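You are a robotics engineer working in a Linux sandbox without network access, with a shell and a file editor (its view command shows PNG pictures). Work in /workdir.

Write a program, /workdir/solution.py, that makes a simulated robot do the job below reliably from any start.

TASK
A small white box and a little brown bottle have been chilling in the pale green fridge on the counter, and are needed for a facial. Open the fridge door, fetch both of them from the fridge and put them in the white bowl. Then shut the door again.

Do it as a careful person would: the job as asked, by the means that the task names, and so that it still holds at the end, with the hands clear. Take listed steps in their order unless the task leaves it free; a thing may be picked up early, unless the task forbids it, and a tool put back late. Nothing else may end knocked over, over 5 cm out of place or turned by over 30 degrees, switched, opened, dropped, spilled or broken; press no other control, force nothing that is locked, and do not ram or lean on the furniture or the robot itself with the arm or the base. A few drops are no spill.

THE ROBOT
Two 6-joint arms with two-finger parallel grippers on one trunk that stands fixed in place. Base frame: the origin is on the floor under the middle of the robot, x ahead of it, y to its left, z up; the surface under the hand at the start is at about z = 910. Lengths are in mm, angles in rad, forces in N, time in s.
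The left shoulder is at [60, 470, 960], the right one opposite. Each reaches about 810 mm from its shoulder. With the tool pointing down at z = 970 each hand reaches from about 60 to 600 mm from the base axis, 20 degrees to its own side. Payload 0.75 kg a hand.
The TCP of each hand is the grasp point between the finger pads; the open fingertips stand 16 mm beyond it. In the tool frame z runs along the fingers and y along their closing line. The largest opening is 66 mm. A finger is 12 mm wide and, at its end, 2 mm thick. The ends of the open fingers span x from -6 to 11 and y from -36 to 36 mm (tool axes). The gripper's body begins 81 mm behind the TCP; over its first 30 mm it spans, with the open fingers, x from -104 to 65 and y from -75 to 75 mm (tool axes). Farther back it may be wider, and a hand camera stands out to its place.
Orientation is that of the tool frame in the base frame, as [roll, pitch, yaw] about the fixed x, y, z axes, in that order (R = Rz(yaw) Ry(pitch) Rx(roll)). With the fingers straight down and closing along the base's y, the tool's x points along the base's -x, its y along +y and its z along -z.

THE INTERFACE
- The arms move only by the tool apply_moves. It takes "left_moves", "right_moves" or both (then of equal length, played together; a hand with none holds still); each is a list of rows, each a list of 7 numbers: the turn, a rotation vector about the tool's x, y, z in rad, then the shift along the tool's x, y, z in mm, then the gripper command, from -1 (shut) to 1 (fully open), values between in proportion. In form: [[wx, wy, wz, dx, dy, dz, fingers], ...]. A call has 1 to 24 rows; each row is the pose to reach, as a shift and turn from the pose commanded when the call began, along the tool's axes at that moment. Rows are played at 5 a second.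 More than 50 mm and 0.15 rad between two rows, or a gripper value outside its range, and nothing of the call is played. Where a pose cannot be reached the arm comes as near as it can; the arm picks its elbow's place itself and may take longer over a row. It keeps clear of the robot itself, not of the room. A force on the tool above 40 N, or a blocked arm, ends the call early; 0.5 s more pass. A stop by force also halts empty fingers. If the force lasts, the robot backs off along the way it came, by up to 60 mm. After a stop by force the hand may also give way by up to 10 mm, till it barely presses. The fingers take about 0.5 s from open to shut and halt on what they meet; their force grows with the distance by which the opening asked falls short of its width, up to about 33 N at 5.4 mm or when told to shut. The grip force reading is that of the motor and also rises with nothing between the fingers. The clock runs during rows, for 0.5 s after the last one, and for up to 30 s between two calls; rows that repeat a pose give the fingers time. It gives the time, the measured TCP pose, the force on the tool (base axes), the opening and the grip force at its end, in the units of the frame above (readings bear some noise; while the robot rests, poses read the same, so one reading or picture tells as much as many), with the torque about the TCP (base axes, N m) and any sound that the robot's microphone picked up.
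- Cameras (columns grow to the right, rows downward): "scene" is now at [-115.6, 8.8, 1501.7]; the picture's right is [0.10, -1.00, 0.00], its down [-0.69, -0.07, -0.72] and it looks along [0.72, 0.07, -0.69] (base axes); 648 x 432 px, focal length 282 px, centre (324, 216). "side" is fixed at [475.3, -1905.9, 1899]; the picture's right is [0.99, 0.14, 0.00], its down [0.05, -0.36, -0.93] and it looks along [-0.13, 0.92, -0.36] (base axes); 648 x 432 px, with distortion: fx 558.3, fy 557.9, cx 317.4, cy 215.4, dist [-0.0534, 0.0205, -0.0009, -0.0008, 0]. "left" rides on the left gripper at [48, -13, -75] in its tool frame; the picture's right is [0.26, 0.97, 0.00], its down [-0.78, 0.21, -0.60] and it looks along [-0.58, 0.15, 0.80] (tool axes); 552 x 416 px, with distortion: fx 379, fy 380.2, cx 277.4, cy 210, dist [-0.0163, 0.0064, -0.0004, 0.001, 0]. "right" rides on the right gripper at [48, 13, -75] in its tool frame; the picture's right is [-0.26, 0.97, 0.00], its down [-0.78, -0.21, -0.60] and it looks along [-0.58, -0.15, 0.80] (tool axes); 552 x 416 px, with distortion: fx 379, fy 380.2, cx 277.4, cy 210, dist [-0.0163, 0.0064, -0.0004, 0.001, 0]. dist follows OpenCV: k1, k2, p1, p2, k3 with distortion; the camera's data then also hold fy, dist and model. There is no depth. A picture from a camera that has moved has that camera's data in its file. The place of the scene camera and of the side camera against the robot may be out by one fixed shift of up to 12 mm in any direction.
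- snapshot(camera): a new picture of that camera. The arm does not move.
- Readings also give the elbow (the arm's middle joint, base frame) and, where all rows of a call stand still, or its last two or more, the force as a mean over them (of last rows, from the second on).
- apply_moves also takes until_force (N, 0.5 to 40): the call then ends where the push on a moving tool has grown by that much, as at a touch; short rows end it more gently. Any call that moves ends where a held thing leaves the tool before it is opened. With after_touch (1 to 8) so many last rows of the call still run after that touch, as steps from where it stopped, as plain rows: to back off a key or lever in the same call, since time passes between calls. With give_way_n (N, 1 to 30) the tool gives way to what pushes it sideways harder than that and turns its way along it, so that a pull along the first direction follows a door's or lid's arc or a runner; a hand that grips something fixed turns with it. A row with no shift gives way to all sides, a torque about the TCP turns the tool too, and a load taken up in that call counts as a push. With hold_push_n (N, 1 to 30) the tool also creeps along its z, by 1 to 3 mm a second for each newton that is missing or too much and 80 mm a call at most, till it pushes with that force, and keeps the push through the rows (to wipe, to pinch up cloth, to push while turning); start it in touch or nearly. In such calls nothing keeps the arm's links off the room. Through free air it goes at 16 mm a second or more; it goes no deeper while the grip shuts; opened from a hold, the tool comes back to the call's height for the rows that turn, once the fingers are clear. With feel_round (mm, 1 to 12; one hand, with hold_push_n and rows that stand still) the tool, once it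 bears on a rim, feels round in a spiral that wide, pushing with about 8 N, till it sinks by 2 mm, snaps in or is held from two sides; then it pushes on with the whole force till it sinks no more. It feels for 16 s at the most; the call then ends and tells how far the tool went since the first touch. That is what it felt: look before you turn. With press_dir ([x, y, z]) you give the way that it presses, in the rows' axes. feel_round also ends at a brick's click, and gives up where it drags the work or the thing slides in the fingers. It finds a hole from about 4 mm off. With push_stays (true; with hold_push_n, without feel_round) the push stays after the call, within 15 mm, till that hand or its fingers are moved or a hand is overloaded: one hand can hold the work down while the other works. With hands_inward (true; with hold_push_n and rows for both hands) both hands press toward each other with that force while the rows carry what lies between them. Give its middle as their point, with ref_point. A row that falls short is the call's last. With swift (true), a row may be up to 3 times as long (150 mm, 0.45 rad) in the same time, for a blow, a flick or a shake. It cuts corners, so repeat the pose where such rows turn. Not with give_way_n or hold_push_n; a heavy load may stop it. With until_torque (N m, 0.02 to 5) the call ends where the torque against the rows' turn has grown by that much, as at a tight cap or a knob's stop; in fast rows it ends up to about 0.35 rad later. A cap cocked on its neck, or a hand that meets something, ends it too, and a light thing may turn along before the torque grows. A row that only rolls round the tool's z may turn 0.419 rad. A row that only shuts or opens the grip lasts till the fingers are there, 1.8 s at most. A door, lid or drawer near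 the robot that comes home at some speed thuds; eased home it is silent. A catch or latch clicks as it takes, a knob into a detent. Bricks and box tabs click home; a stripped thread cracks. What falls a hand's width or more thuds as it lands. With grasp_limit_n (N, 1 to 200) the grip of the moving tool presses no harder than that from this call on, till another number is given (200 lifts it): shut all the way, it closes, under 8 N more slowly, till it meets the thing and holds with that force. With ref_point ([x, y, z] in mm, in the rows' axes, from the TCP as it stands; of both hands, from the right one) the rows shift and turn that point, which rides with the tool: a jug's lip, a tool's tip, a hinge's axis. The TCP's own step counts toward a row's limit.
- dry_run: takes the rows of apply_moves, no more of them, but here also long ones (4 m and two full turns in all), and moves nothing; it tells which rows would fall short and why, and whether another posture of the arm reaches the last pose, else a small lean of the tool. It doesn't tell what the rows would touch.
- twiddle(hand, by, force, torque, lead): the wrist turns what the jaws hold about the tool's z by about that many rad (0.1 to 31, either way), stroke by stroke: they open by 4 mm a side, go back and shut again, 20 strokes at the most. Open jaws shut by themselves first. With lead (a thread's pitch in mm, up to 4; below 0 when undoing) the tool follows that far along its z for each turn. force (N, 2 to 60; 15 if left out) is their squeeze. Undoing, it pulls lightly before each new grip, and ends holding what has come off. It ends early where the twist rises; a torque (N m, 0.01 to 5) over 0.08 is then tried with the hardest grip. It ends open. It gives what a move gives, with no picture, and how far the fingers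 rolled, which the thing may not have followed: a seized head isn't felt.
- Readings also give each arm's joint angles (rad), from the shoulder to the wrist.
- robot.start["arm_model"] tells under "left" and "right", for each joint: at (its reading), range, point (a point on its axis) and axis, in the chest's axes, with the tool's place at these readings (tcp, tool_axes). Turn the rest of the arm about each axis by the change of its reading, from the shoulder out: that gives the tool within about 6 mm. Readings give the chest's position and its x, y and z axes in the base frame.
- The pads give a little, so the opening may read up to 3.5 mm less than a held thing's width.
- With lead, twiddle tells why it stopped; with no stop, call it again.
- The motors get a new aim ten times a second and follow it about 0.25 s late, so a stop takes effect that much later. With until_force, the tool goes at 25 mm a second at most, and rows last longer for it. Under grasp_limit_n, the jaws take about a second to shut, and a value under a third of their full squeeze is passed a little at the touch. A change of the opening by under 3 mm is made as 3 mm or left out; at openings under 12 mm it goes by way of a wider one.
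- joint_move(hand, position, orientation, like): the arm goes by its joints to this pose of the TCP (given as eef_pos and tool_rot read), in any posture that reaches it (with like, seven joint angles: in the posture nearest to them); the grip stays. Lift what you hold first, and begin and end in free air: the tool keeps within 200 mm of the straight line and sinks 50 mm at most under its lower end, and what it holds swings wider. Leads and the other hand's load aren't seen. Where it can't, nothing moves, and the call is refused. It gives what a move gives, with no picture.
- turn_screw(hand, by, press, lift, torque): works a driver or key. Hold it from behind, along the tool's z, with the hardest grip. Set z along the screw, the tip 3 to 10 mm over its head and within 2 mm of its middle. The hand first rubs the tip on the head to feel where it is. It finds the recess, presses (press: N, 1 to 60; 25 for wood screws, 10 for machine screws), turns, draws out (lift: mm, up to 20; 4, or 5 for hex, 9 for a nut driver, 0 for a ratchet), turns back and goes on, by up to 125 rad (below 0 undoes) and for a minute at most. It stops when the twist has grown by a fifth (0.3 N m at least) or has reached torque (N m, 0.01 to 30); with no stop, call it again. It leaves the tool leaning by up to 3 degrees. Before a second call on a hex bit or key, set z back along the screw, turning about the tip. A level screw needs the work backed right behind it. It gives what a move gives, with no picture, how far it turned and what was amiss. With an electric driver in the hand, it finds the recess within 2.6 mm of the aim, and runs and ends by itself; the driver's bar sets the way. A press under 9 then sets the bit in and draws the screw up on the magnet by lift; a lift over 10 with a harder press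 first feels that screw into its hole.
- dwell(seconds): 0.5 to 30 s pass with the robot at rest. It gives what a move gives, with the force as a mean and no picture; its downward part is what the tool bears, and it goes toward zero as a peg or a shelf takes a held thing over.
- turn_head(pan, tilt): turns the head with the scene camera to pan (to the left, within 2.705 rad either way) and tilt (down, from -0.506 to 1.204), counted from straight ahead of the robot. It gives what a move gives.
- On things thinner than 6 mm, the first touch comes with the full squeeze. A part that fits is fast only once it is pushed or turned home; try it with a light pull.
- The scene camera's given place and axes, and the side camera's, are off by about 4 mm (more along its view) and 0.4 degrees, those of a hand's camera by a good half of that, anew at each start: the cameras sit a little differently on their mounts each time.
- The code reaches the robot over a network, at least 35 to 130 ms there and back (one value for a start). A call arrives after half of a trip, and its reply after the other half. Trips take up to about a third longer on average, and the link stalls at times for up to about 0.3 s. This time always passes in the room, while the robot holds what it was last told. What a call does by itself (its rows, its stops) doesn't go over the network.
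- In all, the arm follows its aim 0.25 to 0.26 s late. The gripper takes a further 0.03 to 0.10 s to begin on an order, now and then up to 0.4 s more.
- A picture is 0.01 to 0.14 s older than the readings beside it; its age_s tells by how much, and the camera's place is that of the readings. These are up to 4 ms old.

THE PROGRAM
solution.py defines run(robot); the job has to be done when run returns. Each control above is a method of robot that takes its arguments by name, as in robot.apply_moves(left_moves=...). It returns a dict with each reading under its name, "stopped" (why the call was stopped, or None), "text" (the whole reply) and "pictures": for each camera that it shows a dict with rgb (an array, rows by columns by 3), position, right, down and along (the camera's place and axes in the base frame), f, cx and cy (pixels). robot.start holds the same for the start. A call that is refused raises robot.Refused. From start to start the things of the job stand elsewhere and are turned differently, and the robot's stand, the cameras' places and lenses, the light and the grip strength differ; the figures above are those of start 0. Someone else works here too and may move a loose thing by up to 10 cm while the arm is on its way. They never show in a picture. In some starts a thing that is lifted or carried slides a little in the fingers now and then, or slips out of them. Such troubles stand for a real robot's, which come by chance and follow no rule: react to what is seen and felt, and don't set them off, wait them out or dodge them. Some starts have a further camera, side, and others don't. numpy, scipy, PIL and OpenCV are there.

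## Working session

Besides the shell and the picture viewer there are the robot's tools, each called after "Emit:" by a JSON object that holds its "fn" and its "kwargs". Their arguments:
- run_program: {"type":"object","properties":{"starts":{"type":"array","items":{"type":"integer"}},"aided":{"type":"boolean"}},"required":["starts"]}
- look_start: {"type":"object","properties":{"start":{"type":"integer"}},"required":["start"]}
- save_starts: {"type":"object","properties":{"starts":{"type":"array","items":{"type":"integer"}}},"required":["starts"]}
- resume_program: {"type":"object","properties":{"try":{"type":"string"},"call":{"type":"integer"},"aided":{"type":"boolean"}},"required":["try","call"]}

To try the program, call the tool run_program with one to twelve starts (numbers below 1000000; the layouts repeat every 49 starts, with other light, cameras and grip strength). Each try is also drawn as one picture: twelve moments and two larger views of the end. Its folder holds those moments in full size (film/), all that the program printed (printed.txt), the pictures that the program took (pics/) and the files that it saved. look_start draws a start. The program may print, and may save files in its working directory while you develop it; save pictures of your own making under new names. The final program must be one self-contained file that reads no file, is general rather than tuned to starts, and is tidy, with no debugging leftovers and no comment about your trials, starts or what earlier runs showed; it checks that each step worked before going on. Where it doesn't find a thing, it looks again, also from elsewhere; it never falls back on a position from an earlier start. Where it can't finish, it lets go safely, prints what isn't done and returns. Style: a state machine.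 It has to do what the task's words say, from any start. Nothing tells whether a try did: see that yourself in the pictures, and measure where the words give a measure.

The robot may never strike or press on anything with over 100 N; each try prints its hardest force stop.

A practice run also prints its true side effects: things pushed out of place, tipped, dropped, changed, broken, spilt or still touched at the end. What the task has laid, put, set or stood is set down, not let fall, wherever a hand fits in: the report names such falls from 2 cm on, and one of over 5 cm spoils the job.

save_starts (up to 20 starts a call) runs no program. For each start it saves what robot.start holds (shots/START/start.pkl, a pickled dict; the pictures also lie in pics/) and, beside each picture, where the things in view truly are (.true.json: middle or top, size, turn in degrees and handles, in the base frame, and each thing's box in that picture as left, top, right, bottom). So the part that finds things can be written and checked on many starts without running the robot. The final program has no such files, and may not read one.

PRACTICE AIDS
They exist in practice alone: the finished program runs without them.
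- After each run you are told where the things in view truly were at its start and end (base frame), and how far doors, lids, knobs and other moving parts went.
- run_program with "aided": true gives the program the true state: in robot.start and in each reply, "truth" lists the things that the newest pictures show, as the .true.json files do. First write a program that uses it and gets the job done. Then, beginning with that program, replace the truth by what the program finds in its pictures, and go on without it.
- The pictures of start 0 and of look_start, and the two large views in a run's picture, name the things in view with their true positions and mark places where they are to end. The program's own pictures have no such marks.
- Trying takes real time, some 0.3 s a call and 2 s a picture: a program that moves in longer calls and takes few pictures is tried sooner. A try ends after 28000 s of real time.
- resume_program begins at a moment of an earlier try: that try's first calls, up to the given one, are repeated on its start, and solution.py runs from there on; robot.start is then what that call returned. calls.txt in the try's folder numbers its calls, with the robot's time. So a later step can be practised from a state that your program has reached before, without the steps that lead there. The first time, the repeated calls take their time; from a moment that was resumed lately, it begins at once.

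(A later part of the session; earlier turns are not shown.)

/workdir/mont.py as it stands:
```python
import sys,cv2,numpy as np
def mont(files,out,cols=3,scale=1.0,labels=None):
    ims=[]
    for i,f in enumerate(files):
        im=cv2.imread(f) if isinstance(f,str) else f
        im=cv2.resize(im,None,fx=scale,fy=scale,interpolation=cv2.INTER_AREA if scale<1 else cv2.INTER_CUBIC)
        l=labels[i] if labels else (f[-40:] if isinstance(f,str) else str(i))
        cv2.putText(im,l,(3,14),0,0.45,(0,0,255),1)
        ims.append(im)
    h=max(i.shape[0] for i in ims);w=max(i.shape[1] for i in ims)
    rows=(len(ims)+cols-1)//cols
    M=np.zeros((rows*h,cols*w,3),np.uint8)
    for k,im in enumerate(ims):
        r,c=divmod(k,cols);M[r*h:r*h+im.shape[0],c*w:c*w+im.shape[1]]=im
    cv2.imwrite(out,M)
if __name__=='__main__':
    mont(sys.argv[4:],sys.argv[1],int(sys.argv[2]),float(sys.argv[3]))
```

View /workdir/m.png

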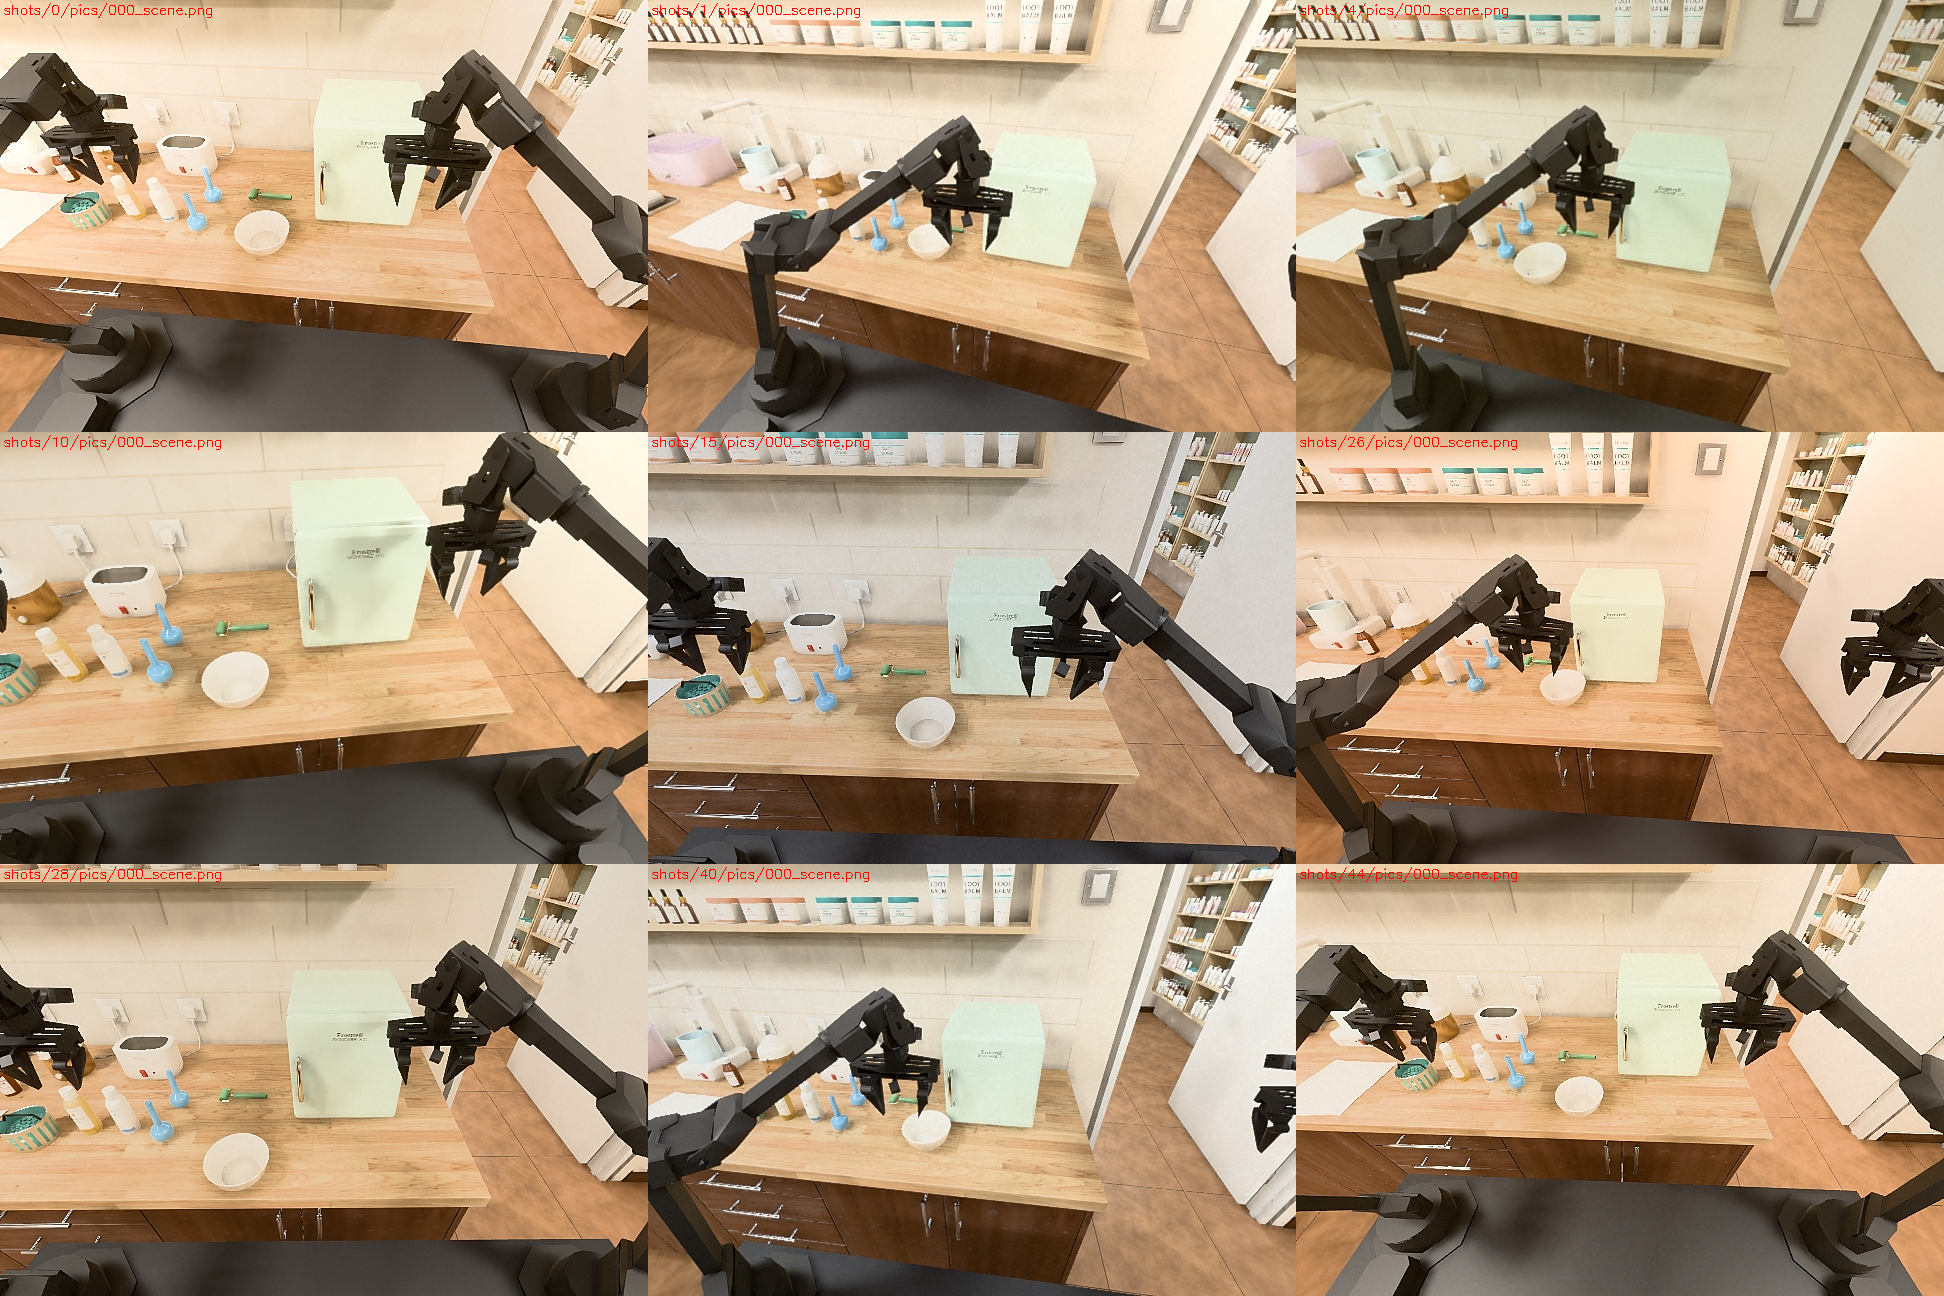

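View /workdir/m2.png

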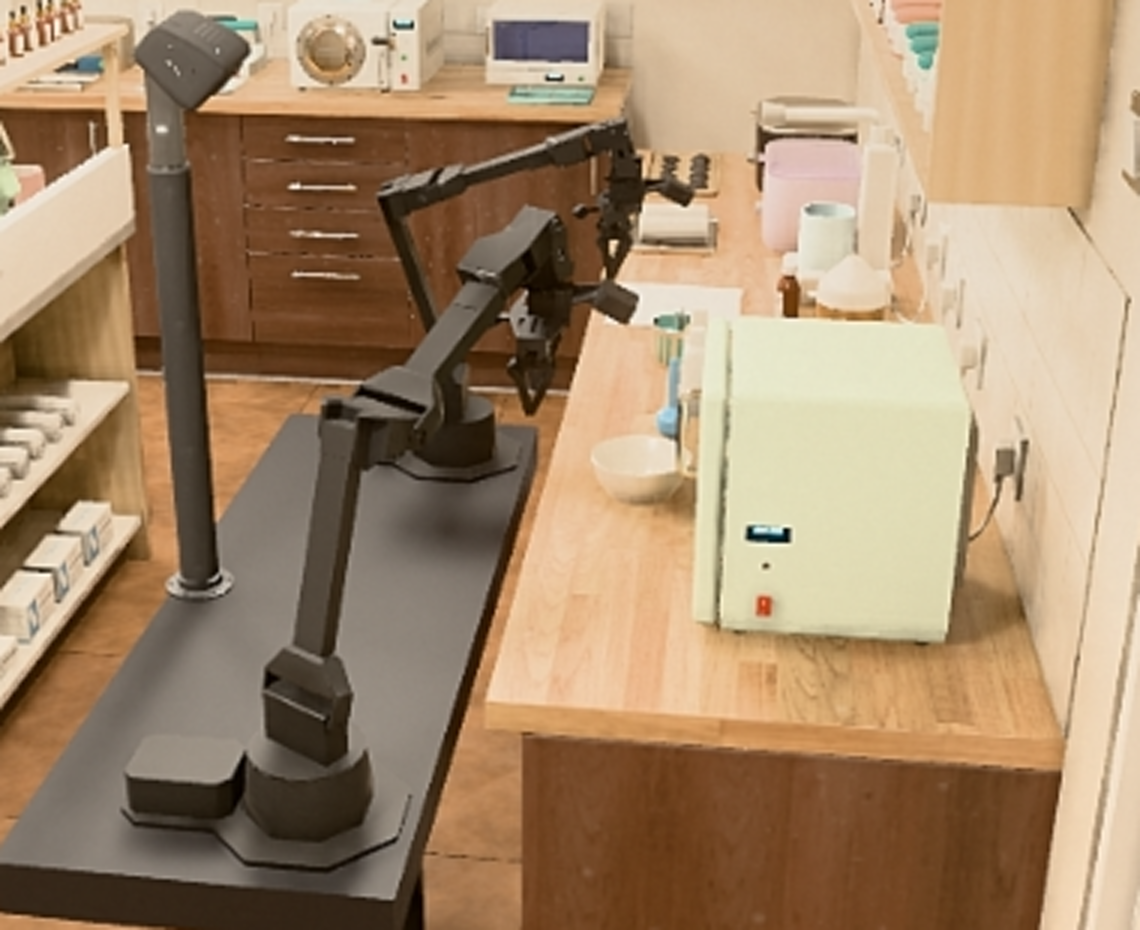

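```bash
cd /workdir; cat > kin.py <<'E'
import numpy as np
from scipy.spatial.transform import Rotation as Rot
SIDE={'left':1,'right':-1}
L1=np.hypot(60,300);A1=np.arctan2(60,300);L2=300.;L3=200.
def rz(a): c,s=np.cos(a),np.sin(a);return np.array([[c,-s,0],[s,c,0],[0,0,1.]])
def ry(a): c,s=np.cos(a),np.sin(a);return np.array([[c,0,s],[0,1,0],[-s,0,c]])
def rx(a): c,s=np.cos(a),np.sin(a);return np.array([[1,0,0],[0,c,-s],[0,s,c]])
def shoulder(h): return np.array([60.,470.*SIDE[h],960.])
def fk(h,q):
    s=-SIDE[h]
    R=rz(s*q[0])@ry(q[1]); e=shoulder(h)+R@np.array([60,0,300.])
    R=R@ry(q[3]); w=e+R@np.array([0,0,L2])
    R=R@rz(s*q[4])@ry(q[5])@rz(s*q[6])
    return w+R[:,2]*L3,R,e,w
def tool(az,pitch,roll=0.):
    """az: heading, pitch: down from level (deg)"""
    return rz(np.radians(az))@ry(np.radians(90+pitch))@rz(np.radians(roll))
def ik(h,p,R,flip=False):
    s=-SIDE[h]
    w=np.asarray(p)-R[:,2]*L3-shoulder(h)
    az=np.arctan2(w[1],w[0]);r=np.hypot(w[0],w[1]);d=np.linalg.norm(w)
    c=(d*d-L1*L1-L2*L2)/(2*L1*L2)
    if abs(c)>1: return None
    b=np.arccos(c)
    th=np.arctan2(r,w[2])-np.arctan2(L2*np.sin(b),L1+L2*np.cos(b))
    q1=th-A1;q3=b+A1
    M=(rz(az)@ry(q1+q3)).T@R
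    q5=np.arccos(np.clip(M[2,2],-1,1));q4=np.arctan2(M[1,2],M[0,2]);q6=np.arctan2(M[2,1],-M[2,0])
    if flip:
        q5=-q5;q4=q4-np.pi*np.sign(q4);q6=q6-np.pi*np.sign(q6)
    return np.array([s*az,q1,0,q3,s*q4,q5,s*q6])
if __name__=='__main__':
    import pickle
    for st in (0,1,10):
        d=pickle.load(open(f'shots/{st}/start.pkl','rb'))
        for h in SIDE:
            q=d[h+'_joint angles'];p,R,e,w=fk(h,q)
            R0=Rot.from_euler('xyz',d[h+'_tool_rot']).as_matrix()
            print(h,p.round(1),d[h+'_eef_pos'],e.round(1),d[h+'_elbow'],np.degrees(Rot.from_matrix(R.T@R0).magnitude()).round(2),(ik(h,d[h+'_eef_pos'],R0)-q).round(3))
E
python3 kin.py; python3 - <<'E'
import pickle
for s in range(49):
    d=pickle.load(open(f'/workdir/shots/{s}/start.pkl','rb'))
    print(s,d['left_eef_pos'],d['right_eef_pos'],d['head pan, tilt'],d['pictures']['left']['f'],d['pictures']['right']['f'],d['pictures']['left']['rgb'].shape, d['pictures']['scene'].get('dist'))
E
```

```text
left [ 301.2  470.1 1157.7] [300.7, 470.4, 1157.8] [  18.   469.9 1263. ] [16.9, 470.1, 1263.0] 0.06 [-0.001 -0.002  0.     0.001 -0.     0.    -0.002]
right [ 263.9 -121.  1181.7] [263.6, -121.2, 1181.7] [ 135.1 -341.4 1227.2] [135.2, -342.1, 1227.0] 0.04 [ 0.    -0.001  0.     0.002 -0.    -0.     0.001]
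left [ 264.8  119.4 1180.9] [264.8, 119.7, 1181.3] [ 136.7  338.7 1225.4] [136.9, 339.0, 1226.2] 0.19 [ 0.    -0.002  0.     0.002 -0.001 -0.002  0.002]
right [ 301.1 -469.6 1158.2] [300.5, -469.8, 1158.3] [  18. -470. 1263.] [17.0, -470.1, 1263.0] 0.13 [-0.001 -0.002  0.     0.001 -0.     0.     0.002]
left [ 300.8  469.9 1178.8] [300.2, 470.2, 1179.0] [  25.3  470.1 1264. ] [25.0, 470.0, 1264.0] 0.06 [-0.002 -0.001  0.     0.     0.     0.001 -0.001]
right [ 306.9 -285.1 1183.3] [306.6, -284.8, 1183.3] [  87.2 -449.6 1264. ] [87.1, -450.1, 1263.9] 0.09 [ 0.001  0.     0.    -0.     0.001  0.    -0.   ]
0 [300.7, 470.4, 1157.8] [263.6, -121.2, 1181.7] [0.096, 0.764] 379.0 379.0 (416, 552, 3) None
1 [264.8, 119.7, 1181.3] [300.5, -469.8, 1158.3] [0.255, 0.616] 379.0 379.0 (416, 552, 3) None
2 [300.6, 470.3, 1179.2] [258.5, -133.4, 1182.1] [0.117, 0.592] 379.0 379.0 (416, 552, 3) None
3 [268.5, 111.5, 1181.9] [303.6, -183.6, 1182.4] [-0.003, 0.6] 379.0 379.0 (416, 552, 3) None
4 [306.2, 179.2, 1181.5] [300.3, -470.2, 1158.0] [0.23, 0.599] 379.0 379.0 (416, 552, 3) None
5 [300.2, 469.8, 1157.7] [262.8, -124.1, 1181.4] [-0.061, 0.75] 379.0 379.0 (416, 552, 3) None
6 [300.0, 470.0, 1179.0] [304.9, -180.8, 1181.9] [-0.161, 0.674] 379.0 379.0 (416, 552, 3) None
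7 [300.1, 470.7, 1175.6] [268.5, -110.4, 1181.2] [-0.12, 0.757] 379.0 379.0 (416, 552, 3) None
8 [290.6, 202.8, 1182.2] [300.9, -470.5, 1158.2] [0.117, 0.726] 379.0 379.0 (416, 552, 3) None
9 [302.9, 185.2, 1181.9] [300.3, -470.0, 1158.6] [-0.154, 0.681] 379.0 379.0 (416, 552, 3) None
10 [300.2, 470.2, 1179.0] [306.6, -284.8, 1183.3] [-0.103, 0.777] 379.0 379.0 (416, 552, 3) None
11 [300.0, 469.7, 1158.2] [300.5, -470.1, 1158.0] [0.195, 0.689] 379.0 379.0 (416, 552, 3) None
12 [268.3, 109.9, 1181.6] [269.3, -109.7, 1182.2] [0.103, 0.686] 379.0 379.0 (416, 552, 3) None
13 [262.7, 124.0, 1181.8] [270.9, -104.5, 1181.0] [0.072, 0.689] 379.0 379.0 (416, 552, 3) None
14 [269.9, 108.2, 1181.7] [258.5, -130.9, 1181.8] [-0.082, 0.827] 379.0 379.0 (416, 552, 3) None
15 [300.3, 469.9, 1176.2] [264.1, -120.9, 1181.0] [0.03, 0.614] 379.0 379.0 (416, 552, 3) None
16 [267.7, 113.9, 1181.7] [300.5, -470.3, 1158.4] [-0.037, 0.691] 379.0 379.0 (416, 552, 3) None
17 [300.3, 470.7, 1157.9] [262.2, -124.5, 1181.7] [0.042, 0.543] 379.0 379.0 (416, 552, 3) None
18 [270.8, 105.2, 1181.1] [300.4, -469.7, 1157.8] [-0.012, 0.738] 379.0 379.0 (416, 552, 3) None
19 [299.2, 191.0, 1182.0] [300.8, -470.6, 1157.9] [0.216, 0.757] 379.0 379.0 (416, 552, 3) None
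20 [259.0, 130.2, 1181.5] [300.6, -470.3, 1158.1] [0.066, 0.761] 379.0 379.0 (416, 552, 3) None
21 [300.6, 470.2, 1158.0] [300.5, -470.0, 1158.3] [0.11, 0.616] 379.0 379.0 (416, 552, 3) None
22 [300.4, 469.7, 1178.3] [305.8, -180.0, 1182.4] [-0.066, 0.815] 379.0 379.0 (416, 552, 3) None
23 [262.2, 125.1, 1182.2] [300.0, -470.2, 1158.4] [-0.061, 0.576] 379.0 379.0 (416, 552, 3) None
24 [300.4, 470.3, 1178.9] [298.2, -191.4, 1182.1] [0.038, 0.836] 379.0 379.0 (416, 552, 3) None
25 [264.6, 119.4, 1181.4] [300.4, -470.1, 1158.6] [0.215, 0.506] 379.0 379.0 (416, 552, 3) None
26 [297.8, 192.6, 1182.2] [300.8, -470.2, 1158.6] [0.061, 0.595] 379.0 379.0 (416, 552, 3) None
27 [269.9, 108.1, 1181.0] [307.2, -176.1, 1182.2] [-0.037, 0.829] 379.0 379.0 (416, 552, 3) None
28 [300.1, 469.9, 1178.0] [305.3, -180.2, 1181.7] [-0.009, 0.675] 379.0 379.0 (416, 552, 3) None
29 [300.2, 470.4, 1157.8] [296.6, -194.8, 1182.2] [-0.234, 0.723] 379.0 379.0 (416, 552, 3) None
30 [264.1, 121.1, 1181.4] [263.5, -122.6, 1181.4] [0.155, 0.628] 379.0 379.0 (416, 552, 3) None
31 [251.9, 143.8, 1182.7] [300.9, -470.4, 1158.3] [-0.01, 0.717] 379.0 379.0 (416, 552, 3) None
32 [266.8, 114.1, 1181.3] [270.3, -105.9, 1181.1] [-0.061, 0.684] 379.0 379.0 (416, 552, 3) None
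33 [270.1, 107.6, 1181.7] [267.4, -113.5, 1181.6] [0.171, 0.614] 379.0 379.0 (416, 552, 3) None
34 [300.5, 469.6, 1176.9] [255.1, -137.7, 1181.5] [0.143, 0.803] 379.0 379.0 (416, 552, 3) None
35 [260.7, 127.6, 1181.5] [254.0, -140.2, 1182.6] [0.077, 0.719] 379.0 379.0 (416, 552, 3) None
36 [282.9, 214.4, 1182.5] [300.1, -470.0, 1158.2] [0.26, 0.578] 379.0 379.0 (416, 552, 3) None
37 [262.5, 123.3, 1182.2] [261.2, -127.5, 1181.6] [0.162, 0.733] 379.0 379.0 (416, 552, 3) None
38 [262.6, 123.6, 1181.6] [270.9, -103.8, 1181.0] [-0.119, 0.578] 379.0 379.0 (416, 552, 3) None
39 [259.5, 131.0, 1181.4] [300.3, -470.0, 1158.4] [0.016, 0.77] 379.0 379.0 (416, 552, 3) None
40 [291.5, 201.7, 1182.5] [300.6, -470.4, 1158.8] [0.12, 0.579] 379.0 379.0 (416, 552, 3) None
41 [264.4, 121.2, 1181.8] [261.0, -127.1, 1182.1] [-0.054, 0.822] 379.0 379.0 (416, 552, 3) None
42 [300.5, 470.7, 1178.8] [253.6, -141.6, 1182.3] [0.178, 0.634] 379.0 379.0 (416, 552, 3) None
43 [265.6, 117.8, 1181.8] [268.9, -109.2, 1181.1] [0.026, 0.66] 379.0 379.0 (416, 552, 3) None
44 [300.4, 470.0, 1158.2] [288.4, -206.2, 1183.0] [0.038, 0.773] 379.0 379.0 (416, 552, 3) None
45 [300.1, 470.2, 1177.7] [270.4, -106.2, 1181.3] [-0.08, 0.665] 379.0 379.0 (416, 552, 3) None
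46 [269.6, 107.1, 1182.0] [271.2, -104.1, 1180.8] [0.148, 0.562] 379.0 379.0 (416, 552, 3) None
47 [304.4, 181.8, 1182.1] [300.7, -469.8, 1158.3] [0.204, 0.581] 379.0 379.0 (416, 552, 3) None
48 [304.9, 181.8, 1181.9] [300.6, -470.4, 1158.3] [0.278, 0.483] 379.0 379.0 (416, 552, 3) None
```

```bash
cd /workdir; cat > lib0.py <<'E'
import numpy as np, pickle, time
from scipy.spatial.transform import Rotation as Rot
SIDE={'left':1,'right':-1}
L1=np.hypot(60,300);A1=np.arctan2(60,300);L2=300.;L3=200.
def rz(a): c,s=np.cos(a),np.sin(a);return np.array([[c,-s,0],[s,c,0],[0,0,1.]])
def ry(a): c,s=np.cos(a),np.sin(a);return np.array([[c,0,s],[0,1,0],[-s,0,c]])
def tool(az,pitch,roll=0.):
    return rz(np.radians(az))@ry(np.radians(90+pitch))@rz(np.radians(roll))
def V(*a): return np.array(a,float)
np.set_printoptions(precision=1,suppress=True,linewidth=200)
LOG=[]
class Arm:
    def __init__(s,robot,h):
        s.robot=robot;s.h=h;s.note(robot.start);s.p=s.mp.copy();s.R=s.mR.copy();s.g=1.
    def note(s,r):
        s.r=r;h=s.h
        s.mp=np.array(r[h+'_eef_pos']);s.mR=Rot.from_euler('xyz',r[h+'_tool_rot']).as_matrix()
    def show(s,tag):
        r=s.r;h=s.h
        print(tag,h,'t',r['time_s'],'cmd',s.p,'err',s.mp-s.p,'rot',np.degrees(Rot.from_matrix(s.mR@s.R.T).as_rotvec()),'F',r[h+'_contact_force'],'w',r[h+'_grip_width'],'gf',r[h+'_finger_force'],'q',r[h+'_joint angles'],r['stopped'],list(r.get('pictures',{})))
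    def jump(s,p,R,**k):
        r=s.robot.joint_move(hand=s.h,position=list(map(float,p)),orientation=list(map(float,Rot.from_matrix(R).as_euler('xyz'))),**k)
        s.p=np.array(p,float);s.R=R;s.note(r);s.show('jump');return r
    def path(s,poses,step=30,ang=0.12,g=None,hold=0,**k):
        if g is not None: s.g=g
        pts=[];p0,R0=s.p,s.R
        for p,R in poses:
            p=np.array(p,float);w=Rot.from_matrix(R0.T@R).as_rotvec()
            n=max(1,int(np.ceil(max(np.linalg.norm(p-p0)/step,np.linalg.norm(w)/ang))))
            for i in range(1,n+1): pts.append((p0+(p-p0)*i/n,R0@Rot.from_rotvec(w*i/n).as_matrix()))
            p0,R0=p,R
        pts+=[pts[-1]]*hold
        while pts:
            ch,pts=pts[:24],pts[24:]
            rows=[[*map(float,Rot.from_matrix(s.R.T@R).as_rotvec()),*map(float,s.R.T@(p-s.p)),float(s.g)] for p,R in ch]
            r=s.robot.apply_moves(**{s.h+'_moves':rows},**k)
            s.p,s.R=ch[-1];s.note(r);s.show('move')
            if r['stopped']:
                print(r['text'][:600]);break
        return r
    def to(s,p,R=None,**k): return s.path([(p,s.R if R is None else R)],**k)
    def grip(s,g,**k): return s.to(s.p,g=g,**k)
def snap(robot,cam,tag):
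    r=robot.snapshot(camera=cam)
    LOG.append((tag,cam,r));pickle.dump(LOG,open('log.pkl','wb'))
    return r
def truth(r,name):
    t=r['truth']
    if isinstance(t,dict): t=t.get('things',t)
    for x in t:
        if x['name']==name: return x
E
cat > e1.py <<'E'
def run(robot):
    import os; print(os.getcwd(),os.listdir('.'))
    L=Arm(robot,'left');R=Arm(robot,'right')
    d=truth(robot.start,'skincare fridge door');piv=V(*d['pivot']);h=V(*d['handles'][0])
    R.jump(V(220,-300,1200),tool(30,60))
    print(R.r['text'])
    r=robot.turn_head(pan=0.0,tilt=0.7);print(r['text'][-300:],list(r['pictures']))
    snap(robot,'scene','clear')
    T=tool(20,15)
    R.to(h-T[:,2]*150,T,hold=2)
    print(R.r['text'])
    snap(robot,'right','h150');snap(robot,'scene','h150')
    R.to(h-T[:,2]*70,T,hold=2,g=0.3)
    snap(robot,'right','h70');snap(robot,'scene','h70');snap(robot,'side','h70')
    R.to(h-T[:,2]*5,T,hold=2,step=10)
    snap(robot,'right','h5');snap(robot,'scene','h5');snap(robot,'side','h5')
    R.grip(-1,hold=3)
    snap(robot,'right','grip')
    p0=R.p.copy()
    def arc(a):
        return (piv+rz(np.radians(a))@(p0-piv),tool(20+a*0.7,15+a*0.2))
    for a0,a1 in ((0,10),(10,40),(40,70),(70,100)):
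        r=R.path([arc(a) for a in np.linspace(a0,a1,11)[1:]])
        print(r['text'][-300:])
        r=snap(robot,'scene','a%d'%a1);print(truth(r,'skincare fridge door'))
    snap(robot,'side','open')
    R.grip(0.5,hold=3)
    T=tool(-20,15)
    L.jump(V(300,200,1200),tool(-30,45))
    L.to(V(380,30,1100),T,hold=2)
    r=snap(robot,'left','in');print(r['truth'])
    r=snap(robot,'scene','in');print(r['truth'])
E
cat lib0.py e1.py > solution.py
```

```text
(no output)
```

Emit:
{"fn": "run_program", "kwargs": {"starts": [0], "aided": true}}

```text
start 0: the program ran to its end; ended at 30 s after 30 calls; force stops 0; side effects: none; picture: runs/004_start0/film.png
truly, at the start (base frame, mm): skincare fridge door middle [463.0, -49.0, 1070.0], turned to 0.0 degrees (shut 0.0, open 115.0); manicure soak bowl middle [364.0, 211.0, 938.0], turned 3.0 degrees; coconut oil bottle middle [430.0, 510.0, 979.0], turned -90.0 degrees; cooling globe middle [400.0, 410.0, 972.0], turned 90.0 degrees; almond oil bottle middle [430.0, 610.0, 979.0], turned -90.0 degrees; cooling globe middle [520.0, 410.0, 972.0], turned 90.0 degrees; teal wax pot middle [400.0, 730.0, 954.0], turned 90.0 degrees; skincare fridge power switch middle [530.0, -189.0, 960.0], turned to -10.0 degrees (shut -10.0, open 10.0); jade roller stone middle [550.0, 295.0, 921.0], turned to 1.6 degrees (shut 0.0, open 360.0); massage oil warmer power switch middle [626.0, 555.0, 945.0], turned to -10.0 degrees (shut -10.0, open 10.0); skincare fridge middle [620.0, -50.0, 1065.0], turned -90.0 degrees; jade roller middle [550.0, 233.0, 918.0], turned 180.0 degrees; massage oil warmer middle [680.0, 550.0, 965.0], turned -90.0 degrees
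truly, at the end (base frame, mm): skincare fridge door middle [318.0, -193.0, 1070.0], turned to 95.9 degrees (shut 0.0, open 115.0); lavender oil bottle middle [494.0, -7.0, 1005.0], turned 92.0 degrees; manicure soak bowl middle [364.0, 211.0, 938.0], turned 3.0 degrees; eye gel box middle [497.0, -72.0, 1010.0], turned 92.0 degrees; skincare fridge middle [616.0, -48.0, 1065.0], turned -88.0 degrees; jade roller middle [550.0, 233.0, 918.0], turned 180.0 degrees; skincare fridge power switch middle [532.0, -190.0, 960.0], turned to -10.0 degrees (shut -10.0, open 10.0); jade roller stone middle [550.0, 295.0, 921.0], turned to 1.6 degrees (shut 0.0, open 360.0); cooling globe middle [400.0, 410.0, 972.0], turned 90.0 degrees; cooling globe middle [520.0, 410.0, 972.0], turned 90.0 degrees; skincare fridge cord middle [792.0, 61.0, 939.0]; skincare fridge plug middle [834.0, 70.0, 1050.0], turned -90.0 degrees
truly, parts that move: skincare fridge door turns from 0 (shut) to 115 (open) degrees: 0 at the start, 0 to 95.9 on the way, 95.9 at the end; skincare fridge power switch turns from -10 (shut) to 10 (open) degrees: -10 at the start, -10 to -10 on the way, -10 at the end; jade roller stone turns from 0 (shut) to 360 (open) degrees: 1.6 at the start, 1.6 to 1.6 on the way, 1.6 at the end; massage oil warmer power switch turns from -10 (shut) to 10 (open) degrees: -10 at the start, -10 to -10 on the way, -10 at the end
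910.0, 1035.0]}, {'name': 'cooling globe', 'centre': [520.0, 410.0, 972.0], 'size': [48.0, 46.0, 125.0], 'yaw': 90.0, 'tilt': 0, 'foot_top_z': [910.0, 1035.0]}, {'name': 'skincare fridge cord', 'centre': [792.0, 61.0, 939.0], 'corners': [[759.0, -42.0, 932.0], [759.0, -42.0, 932.0], [822.0, 114.0, 944.0], [818.0, 119.0, 931.0]], 'top_z': 1020.0}, {'name': 'skincare fridge plug', 'centre': [834.0, 70.0, 1050.0], 'size': [36.0, 40.0, 43.0], 'yaw': -90.0, 'tilt': 90, 'foot_top_z': [1030.0, 1070.0]}]
[{'name': 'skincare fridge door', 'centre': [318.0, -193.0, 1070.0], 'handles': [[216.0, -249.0, 1065.0]], 'moves': 'turns', 'axis': [0.0, 0.0, 1.0], 'pivot': [452.0, -187.0, 910.0], 'now': 95.9, 'shut_open': [0.0, 115.0]}, {'name': 'lavender oil bottle', 'centre': [494.0, -7.0, 1005.0], 'size': [30.0, 29.0, 93.0], 'yaw': 92.0, 'tilt': 0, 'foot_top_z': [958.0, 1051.0]}, {'name': 'manicure soak bowl', 'centre': [364.0, 211.0, 938.0], 'size': [140.0, 133.0, 56.0], 'yaw': 3.0, 'tilt': 0, 'foot_top_z': [910.0, 966.0]}, {'name': 'eye gel box', 'centre': [497.0, -72.0, 1010.0], 'size': [36.0, 32.0, 105.0], 'yaw': 92.0, 'tilt': 0, 'foot_top_z': [958.0, 1063.0]}, {'name': 'skincare fridge', 'centre': [616.0, -48.0, 1065.0], 'size': [270.0, 280.0, 310.0], 'yaw': -88.0, 'tilt': 0, 'foot_top_z': [910.0, 1220.0]}, {'name': 'jade roller', 'centre': [550.0, 233.0, 918.0], 'size': [56.0, 125.0, 14.0], 'yaw': 180.0, 'tilt': 1, 'foot_top_z': [910.0, 927.0]}, {'name': 'skincare fridge power switch', 'centre': [532.0, -190.0, 960.0], 'handles': [[532.0, -192.0, 950.0]], 'moves': 'turns', 'axis': [-1.0, -0.04, 0.0], 'pivot': [532.0, -189.0, 960.0], 'now': -10.0, 'shut_open': [-10.0, 10.0]}, {'name': 'jade roller stone', 'centre': [550.0, 295.0, 921.0], 'moves': 'turns', 'axis': [-1.0, 0.0, 0.0], 'pivot':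 [550.0, 295.0, 921.0], 'now': 1.6, 'shut_open': [0.0, 360.0]}, {'name': 'cooling globe', 'centre': [400.0, 410.0, 972.0], 'size': [48.0, 46.0, 125.0], 'yaw': 90.0, 'tilt': 0, 'foot_top_z': [910.0, 1035.0]}, {'name': 'cooling globe', 'centre': [520.0, 410.0, 972.0], 'size': [48.0, 46.0, 125.0], 'yaw': 90.0, 'tilt': 0, 'foot_top_z': [910.0, 1035.0]}, {'name': 'skincare fridge cord', 'centre': [792.0, 61.0, 939.0], 'corners': [[759.0, -42.0, 932.0], [759.0, -42.0, 932.0], [822.0, 114.0, 944.0], [818.0, 119.0, 931.0]], 'top_z': 1020.0}, {'name': 'skincare fridge plug', 'centre': [834.0, 70.0, 1050.0], 'size': [36.0, 40.0, 43.0], 'yaw': -90.0, 'tilt': 90, 'foot_top_z': [1030.0, 1070.0]}]
```

```bash
cd /workdir; ls runs/004_start0 runs/004_start0/*/; cut -c1-330 runs/004_start0/printed.txt | grep -v '^left_\|^right_\|^chest\|^head'
```

```text
runs/004_start0:
calls.txt
film
film.png
log.pkl
pics
printed.txt
solution.py

runs/004_start0/film/:
00_0s.png
01_3s.png
02_7s.png
03_8s.png
04_11s.png
05_15s.png
06_18s.png
07_20s.png
08_23s.png
09_30s.png
10_30s.png
11_30s.png

runs/004_start0/pics/:
000_left.json
000_left.png
000_right.json
000_right.png
000_scene.json
000_scene.png
000_side.json
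000_side.png
003_scene.json
003_scene.png
005_right.json
005_right.png
006_scene.json
006_scene.png
008_right.json
008_right.png
009_scene.json
009_scene.png
010_side.json
010_side.png
012_right.json
012_right.png
013_scene.json
013_scene.png
014_side.json
014_side.png
016_right.json
016_right.png
018_scene.json
018_scene.png
020_scene.json
020_scene.png
022_scene.json
022_scene.png
024_scene.json
024_scene.png
025_side.json
025_side.png
030_left.json
030_left.png
031_scene.json
031_scene.png
/workdir/runs/004_start0 ['.link', 'solution.py', 'printed.txt', 'pics']
jump right t 1.9 cmd [ 220. -300. 1200.] err [ 1.3  3.  -3.8] rot [-0.7  0.7 -0.6] F [5.2, 5.4, 12.0] w 66.0 gf 0.0 q [1.025, -0.607, 0.0, 1.728, -0.243, 1.574, 0.452] None []
time_s: 1.9
-0.31, 0.37, -0.09]
move right t 6.5 cmd [ 285.8   10.4 1103.8] err [ 1.1 -2.  -9.5] rot [-1.1  0.7  0.1] F [0.6, -16.7, -2.4] w 66.0 gf 0.0 q [1.459, 0.239, 0.0, 1.628, -1.41, 1.061, 1.745] None []
time_s: 6.5
right joints allow a turn about the tool's z of: [1.222, -4.712]
move right t 8.2 cmd [ 358.5   36.9 1083.1] err [-2.1 -2.  -7.9] rot [-1.   0.9 -0.1] F [-5.4, -15.8, -0.7] w 43.0 gf 0.1 q [1.314, 0.384, 0.0, 1.475, -1.429, 0.927, 1.712] None []
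move right t 10.7 cmd [ 417.5   58.3 1066.3] err [-1.9 -1.1 -9.8] rot [-1.   0.8 -0.1] F [-8.0, -16.0, -0.5] w 43.0 gf 0.0 q [1.21, 0.534, 0.0, 1.293, -1.421, 0.833, 1.653] None []
move right t 12.5 cmd [ 417.5   58.3 1066.3] err [-1.7 -0.7 -9.5] rot [-1.   0.6  0. ] F [-7.2, -16.6, 0.1] w 11.6 gf 33.3 q [1.21, 0.534, 0.0, 1.292, -1.426, 0.831, 1.653] None []
move right t 15.2 cmd [ 376.2   49.  1066.3] err [ 9.9 -3.6 -9.8] rot [-1.5 -0.2 -1.2] F [7.0, 12.7, 3.3] w 11.6 gf 33.3 q [1.229, 0.415, 0.0, 1.475, -1.459, 0.747, 1.686] None []
joint angles: [1.229, 0.415, 0.0, 1.475, -1.459, 0.747, 1.686]
right joints allow a turn about the tool's z of: [1.222, -4.712]
{'name': 'skincare fridge door', 'centre': [447.0, -53.0, 1070.0], 'handles': [[392.0, 49.0, 1065.0]], 'moves': 'turns', 'axis': [0.0, 0.0, 1.0], 'pivot': [452.0, -187.0, 910.0], 'now': 5.3, 'shut_open': [0.0, 115.0]}
move right t 17.8 cmd [ 270.6  -18.8 1066.3] err [  9.9  -1.8 -11.1] rot [-1.7 -0.2 -1.4] F [6.2, 10.3, 1.2] w 11.6 gf 33.0 q [1.285, -0.003, 0.0, 1.998, -1.478, 0.438, 1.653] None []
angles: [1.285, -0.003, 0.0, 1.998, -1.478, 0.438, 1.653]
right joints allow a turn about the tool's z of: [1.396, -4.712]
{'name': 'skincare fridge door', 'centre': [380.0, -74.0, 1070.0], 'handles': [[281.0, -13.0, 1065.0]], 'moves': 'turns', 'axis': [0.0, 0.0, 1.0], 'pivot': [452.0, -187.0, 910.0], 'now': 35.4, 'shut_open': [0.0, 115.0]}
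move right t 20.4 cmd [ 213.  -130.4 1066.3] err [  2.2   1.9 -17.3] rot [-2.6 -0.1  0.5] F [6.8, 15.6, -4.2] w 11.7 gf 32.2 q [1.094, -0.45, 0.0, 2.37, 0.436, 0.223, -0.504] None []
ht_joint angles: [1.094, -0.45, 0.0, 2.37, 0.436, 0.223, -0.504]
right joints allow a turn about the tool's z of: [3.491, -2.618]
{'name': 'skincare fridge door', 'centre': [334.0, -124.0, 1070.0], 'handles': [[218.0, -119.0, 1065.0]], 'moves': 'turns', 'axis': [0.0, 0.0, 1.0], 'pivot': [452.0, -187.0, 910.0], 'now': 64.9, 'shut_open': [0.0, 115.0]}
move right t 23.1 cmd [ 219.  -255.8 1066.3] err [ -4.   -3.1 -12.3] rot [-1.6  1.   0.3] F [-12.8, 0.4, -16.7] w 11.6 gf 33.5 q [0.312, -0.625, 0.0, 2.414, 0.965, 1.206, -1.557] None []
oint angles: [0.312, -0.625, 0.0, 2.414, 0.965, 1.206, -1.557]
right joints allow a turn about the tool's z of: [4.538, -1.396]
{'name': 'skincare fridge door', 'centre': [319.0, -193.0, 1071.0], 'handles': [[216.0, -248.0, 1066.0]], 'moves': 'turns', 'axis': [0.0, 0.0, 1.0], 'pivot': [452.0, -187.0, 910.0], 'now': 95.6, 'shut_open': [0.0, 115.0]}
move right t 25.7 cmd [ 219.  -255.8 1066.3] err [ -3.8  -4.2 -12.9] rot [-1.9  0.9  0.2] F [-1.2, 0.1, -0.6] w 49.6 gf 0.0 q [0.307, -0.623, 0.0, 2.414, 0.96, 1.211, -1.559] None []
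jump left t 27.6 cmd [ 300.  200. 1200.] err [ 2.7 -3.1 -9.5] rot [1.4 1.3 0.3] F [5.7, -8.7, 10.3] w 66.0 gf 0.0 q [1.031, -0.361, 0.0, 1.681, -0.38, 1.166, 0.539] None []
move left t 30.1 cmd [ 380.   30. 1100.] err [-0.7  1.  -8. ] rot [0.8 0.9 0.1] F [-3.2, 12.0, -0.8] w 66.0 gf 0.1 q [1.216, 0.188, 0.0, 1.707, -1.482, 0.829, 1.749] None []
[{'name': 'skincare fridge door', 'centre': [318.0, -193.0, 1070.0], 'handles': [[216.0, -249.0, 1065.0]], 'moves': 'turns', 'axis': [0.0, 0.0, 1.0], 'pivot': [452.0, -187.0, 910.0], 'now': 95.9, 'shut_open': [0.0, 115.0]}, {'name': 'lavender oil bottle', 'centre': [494.0, -7.0, 1005.0], 'size': [30.0, 29.0, 93.0], 'yaw': 92.0, 
[{'name': 'skincare fridge door', 'centre': [318.0, -193.0, 1070.0], 'handles': [[216.0, -249.0, 1065.0]], 'moves': 'turns', 'axis': [0.0, 0.0, 1.0], 'pivot': [452.0, -187.0, 910.0], 'now': 95.9, 'shut_open': [0.0, 115.0]}, {'name': 'lavender oil bottle', 'centre': [494.0, -7.0, 1005.0], 'size': [30.0, 29.0, 93.0], 'yaw': 92.0, 
```

View /workdir/runs/004_start0/film.png

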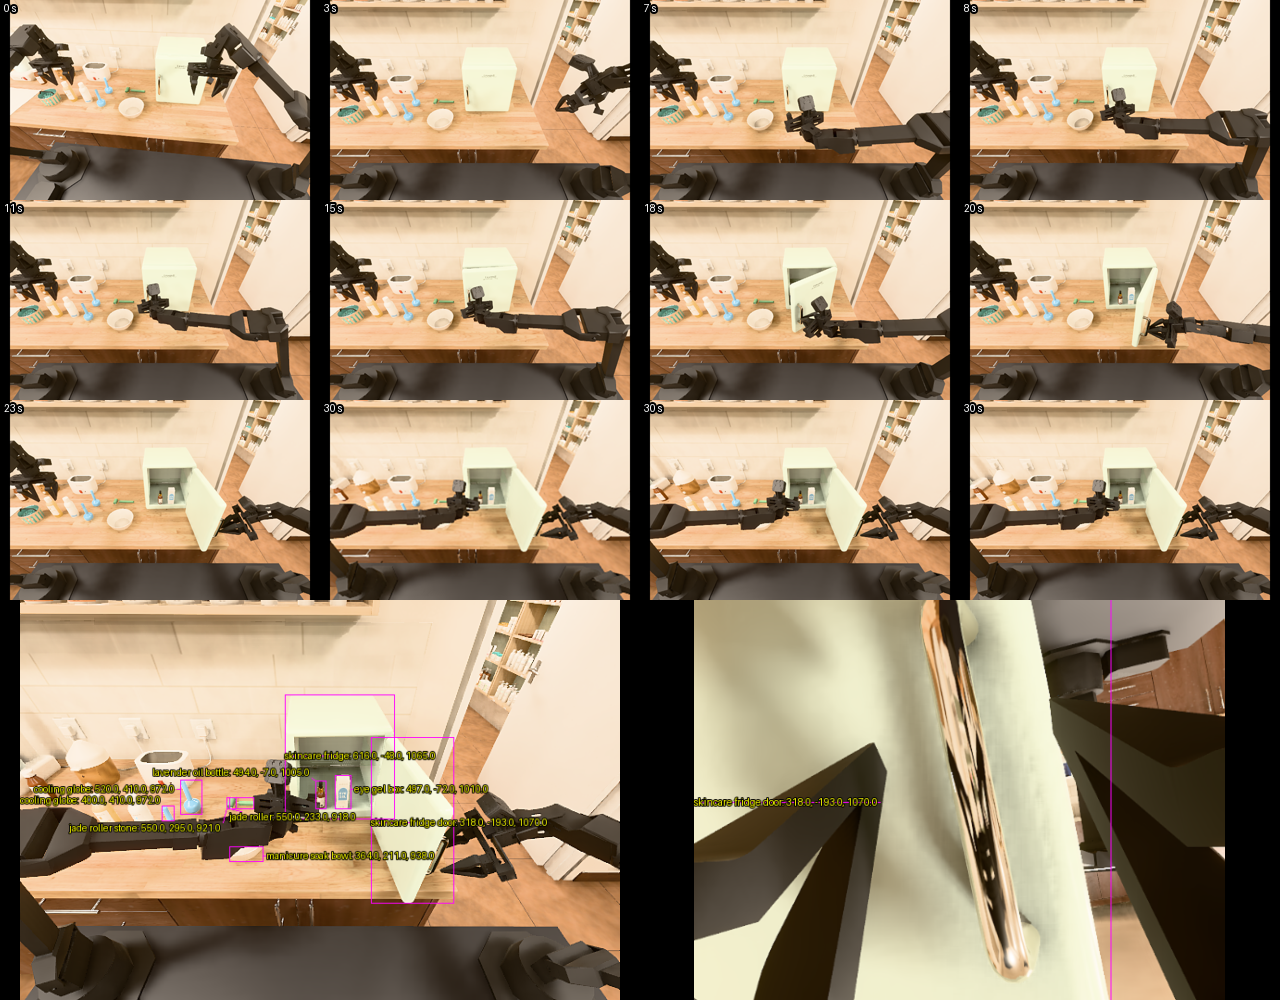

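```bash
cd /workdir; P=runs/004_start0/pics; python3 mont.py m.png 3 1 $P/{005_right,008_right,012_right,016_right,030_left,025_side}.png; python3 - <<'E'
import cv2,numpy as np
P='/workdir/runs/004_start0/pics/'
a=cv2.imread(P+'024_scene.png')[90:320,250:480];b=cv2.imread(P+'003_scene.png')[90:320,200:430]
cv2.imwrite('/workdir/m2.png',cv2.resize(np.hstack([a,b]),None,fx=4,fy=4,interpolation=cv2.INTER_CUBIC))
E
```

```text
(no output)
```

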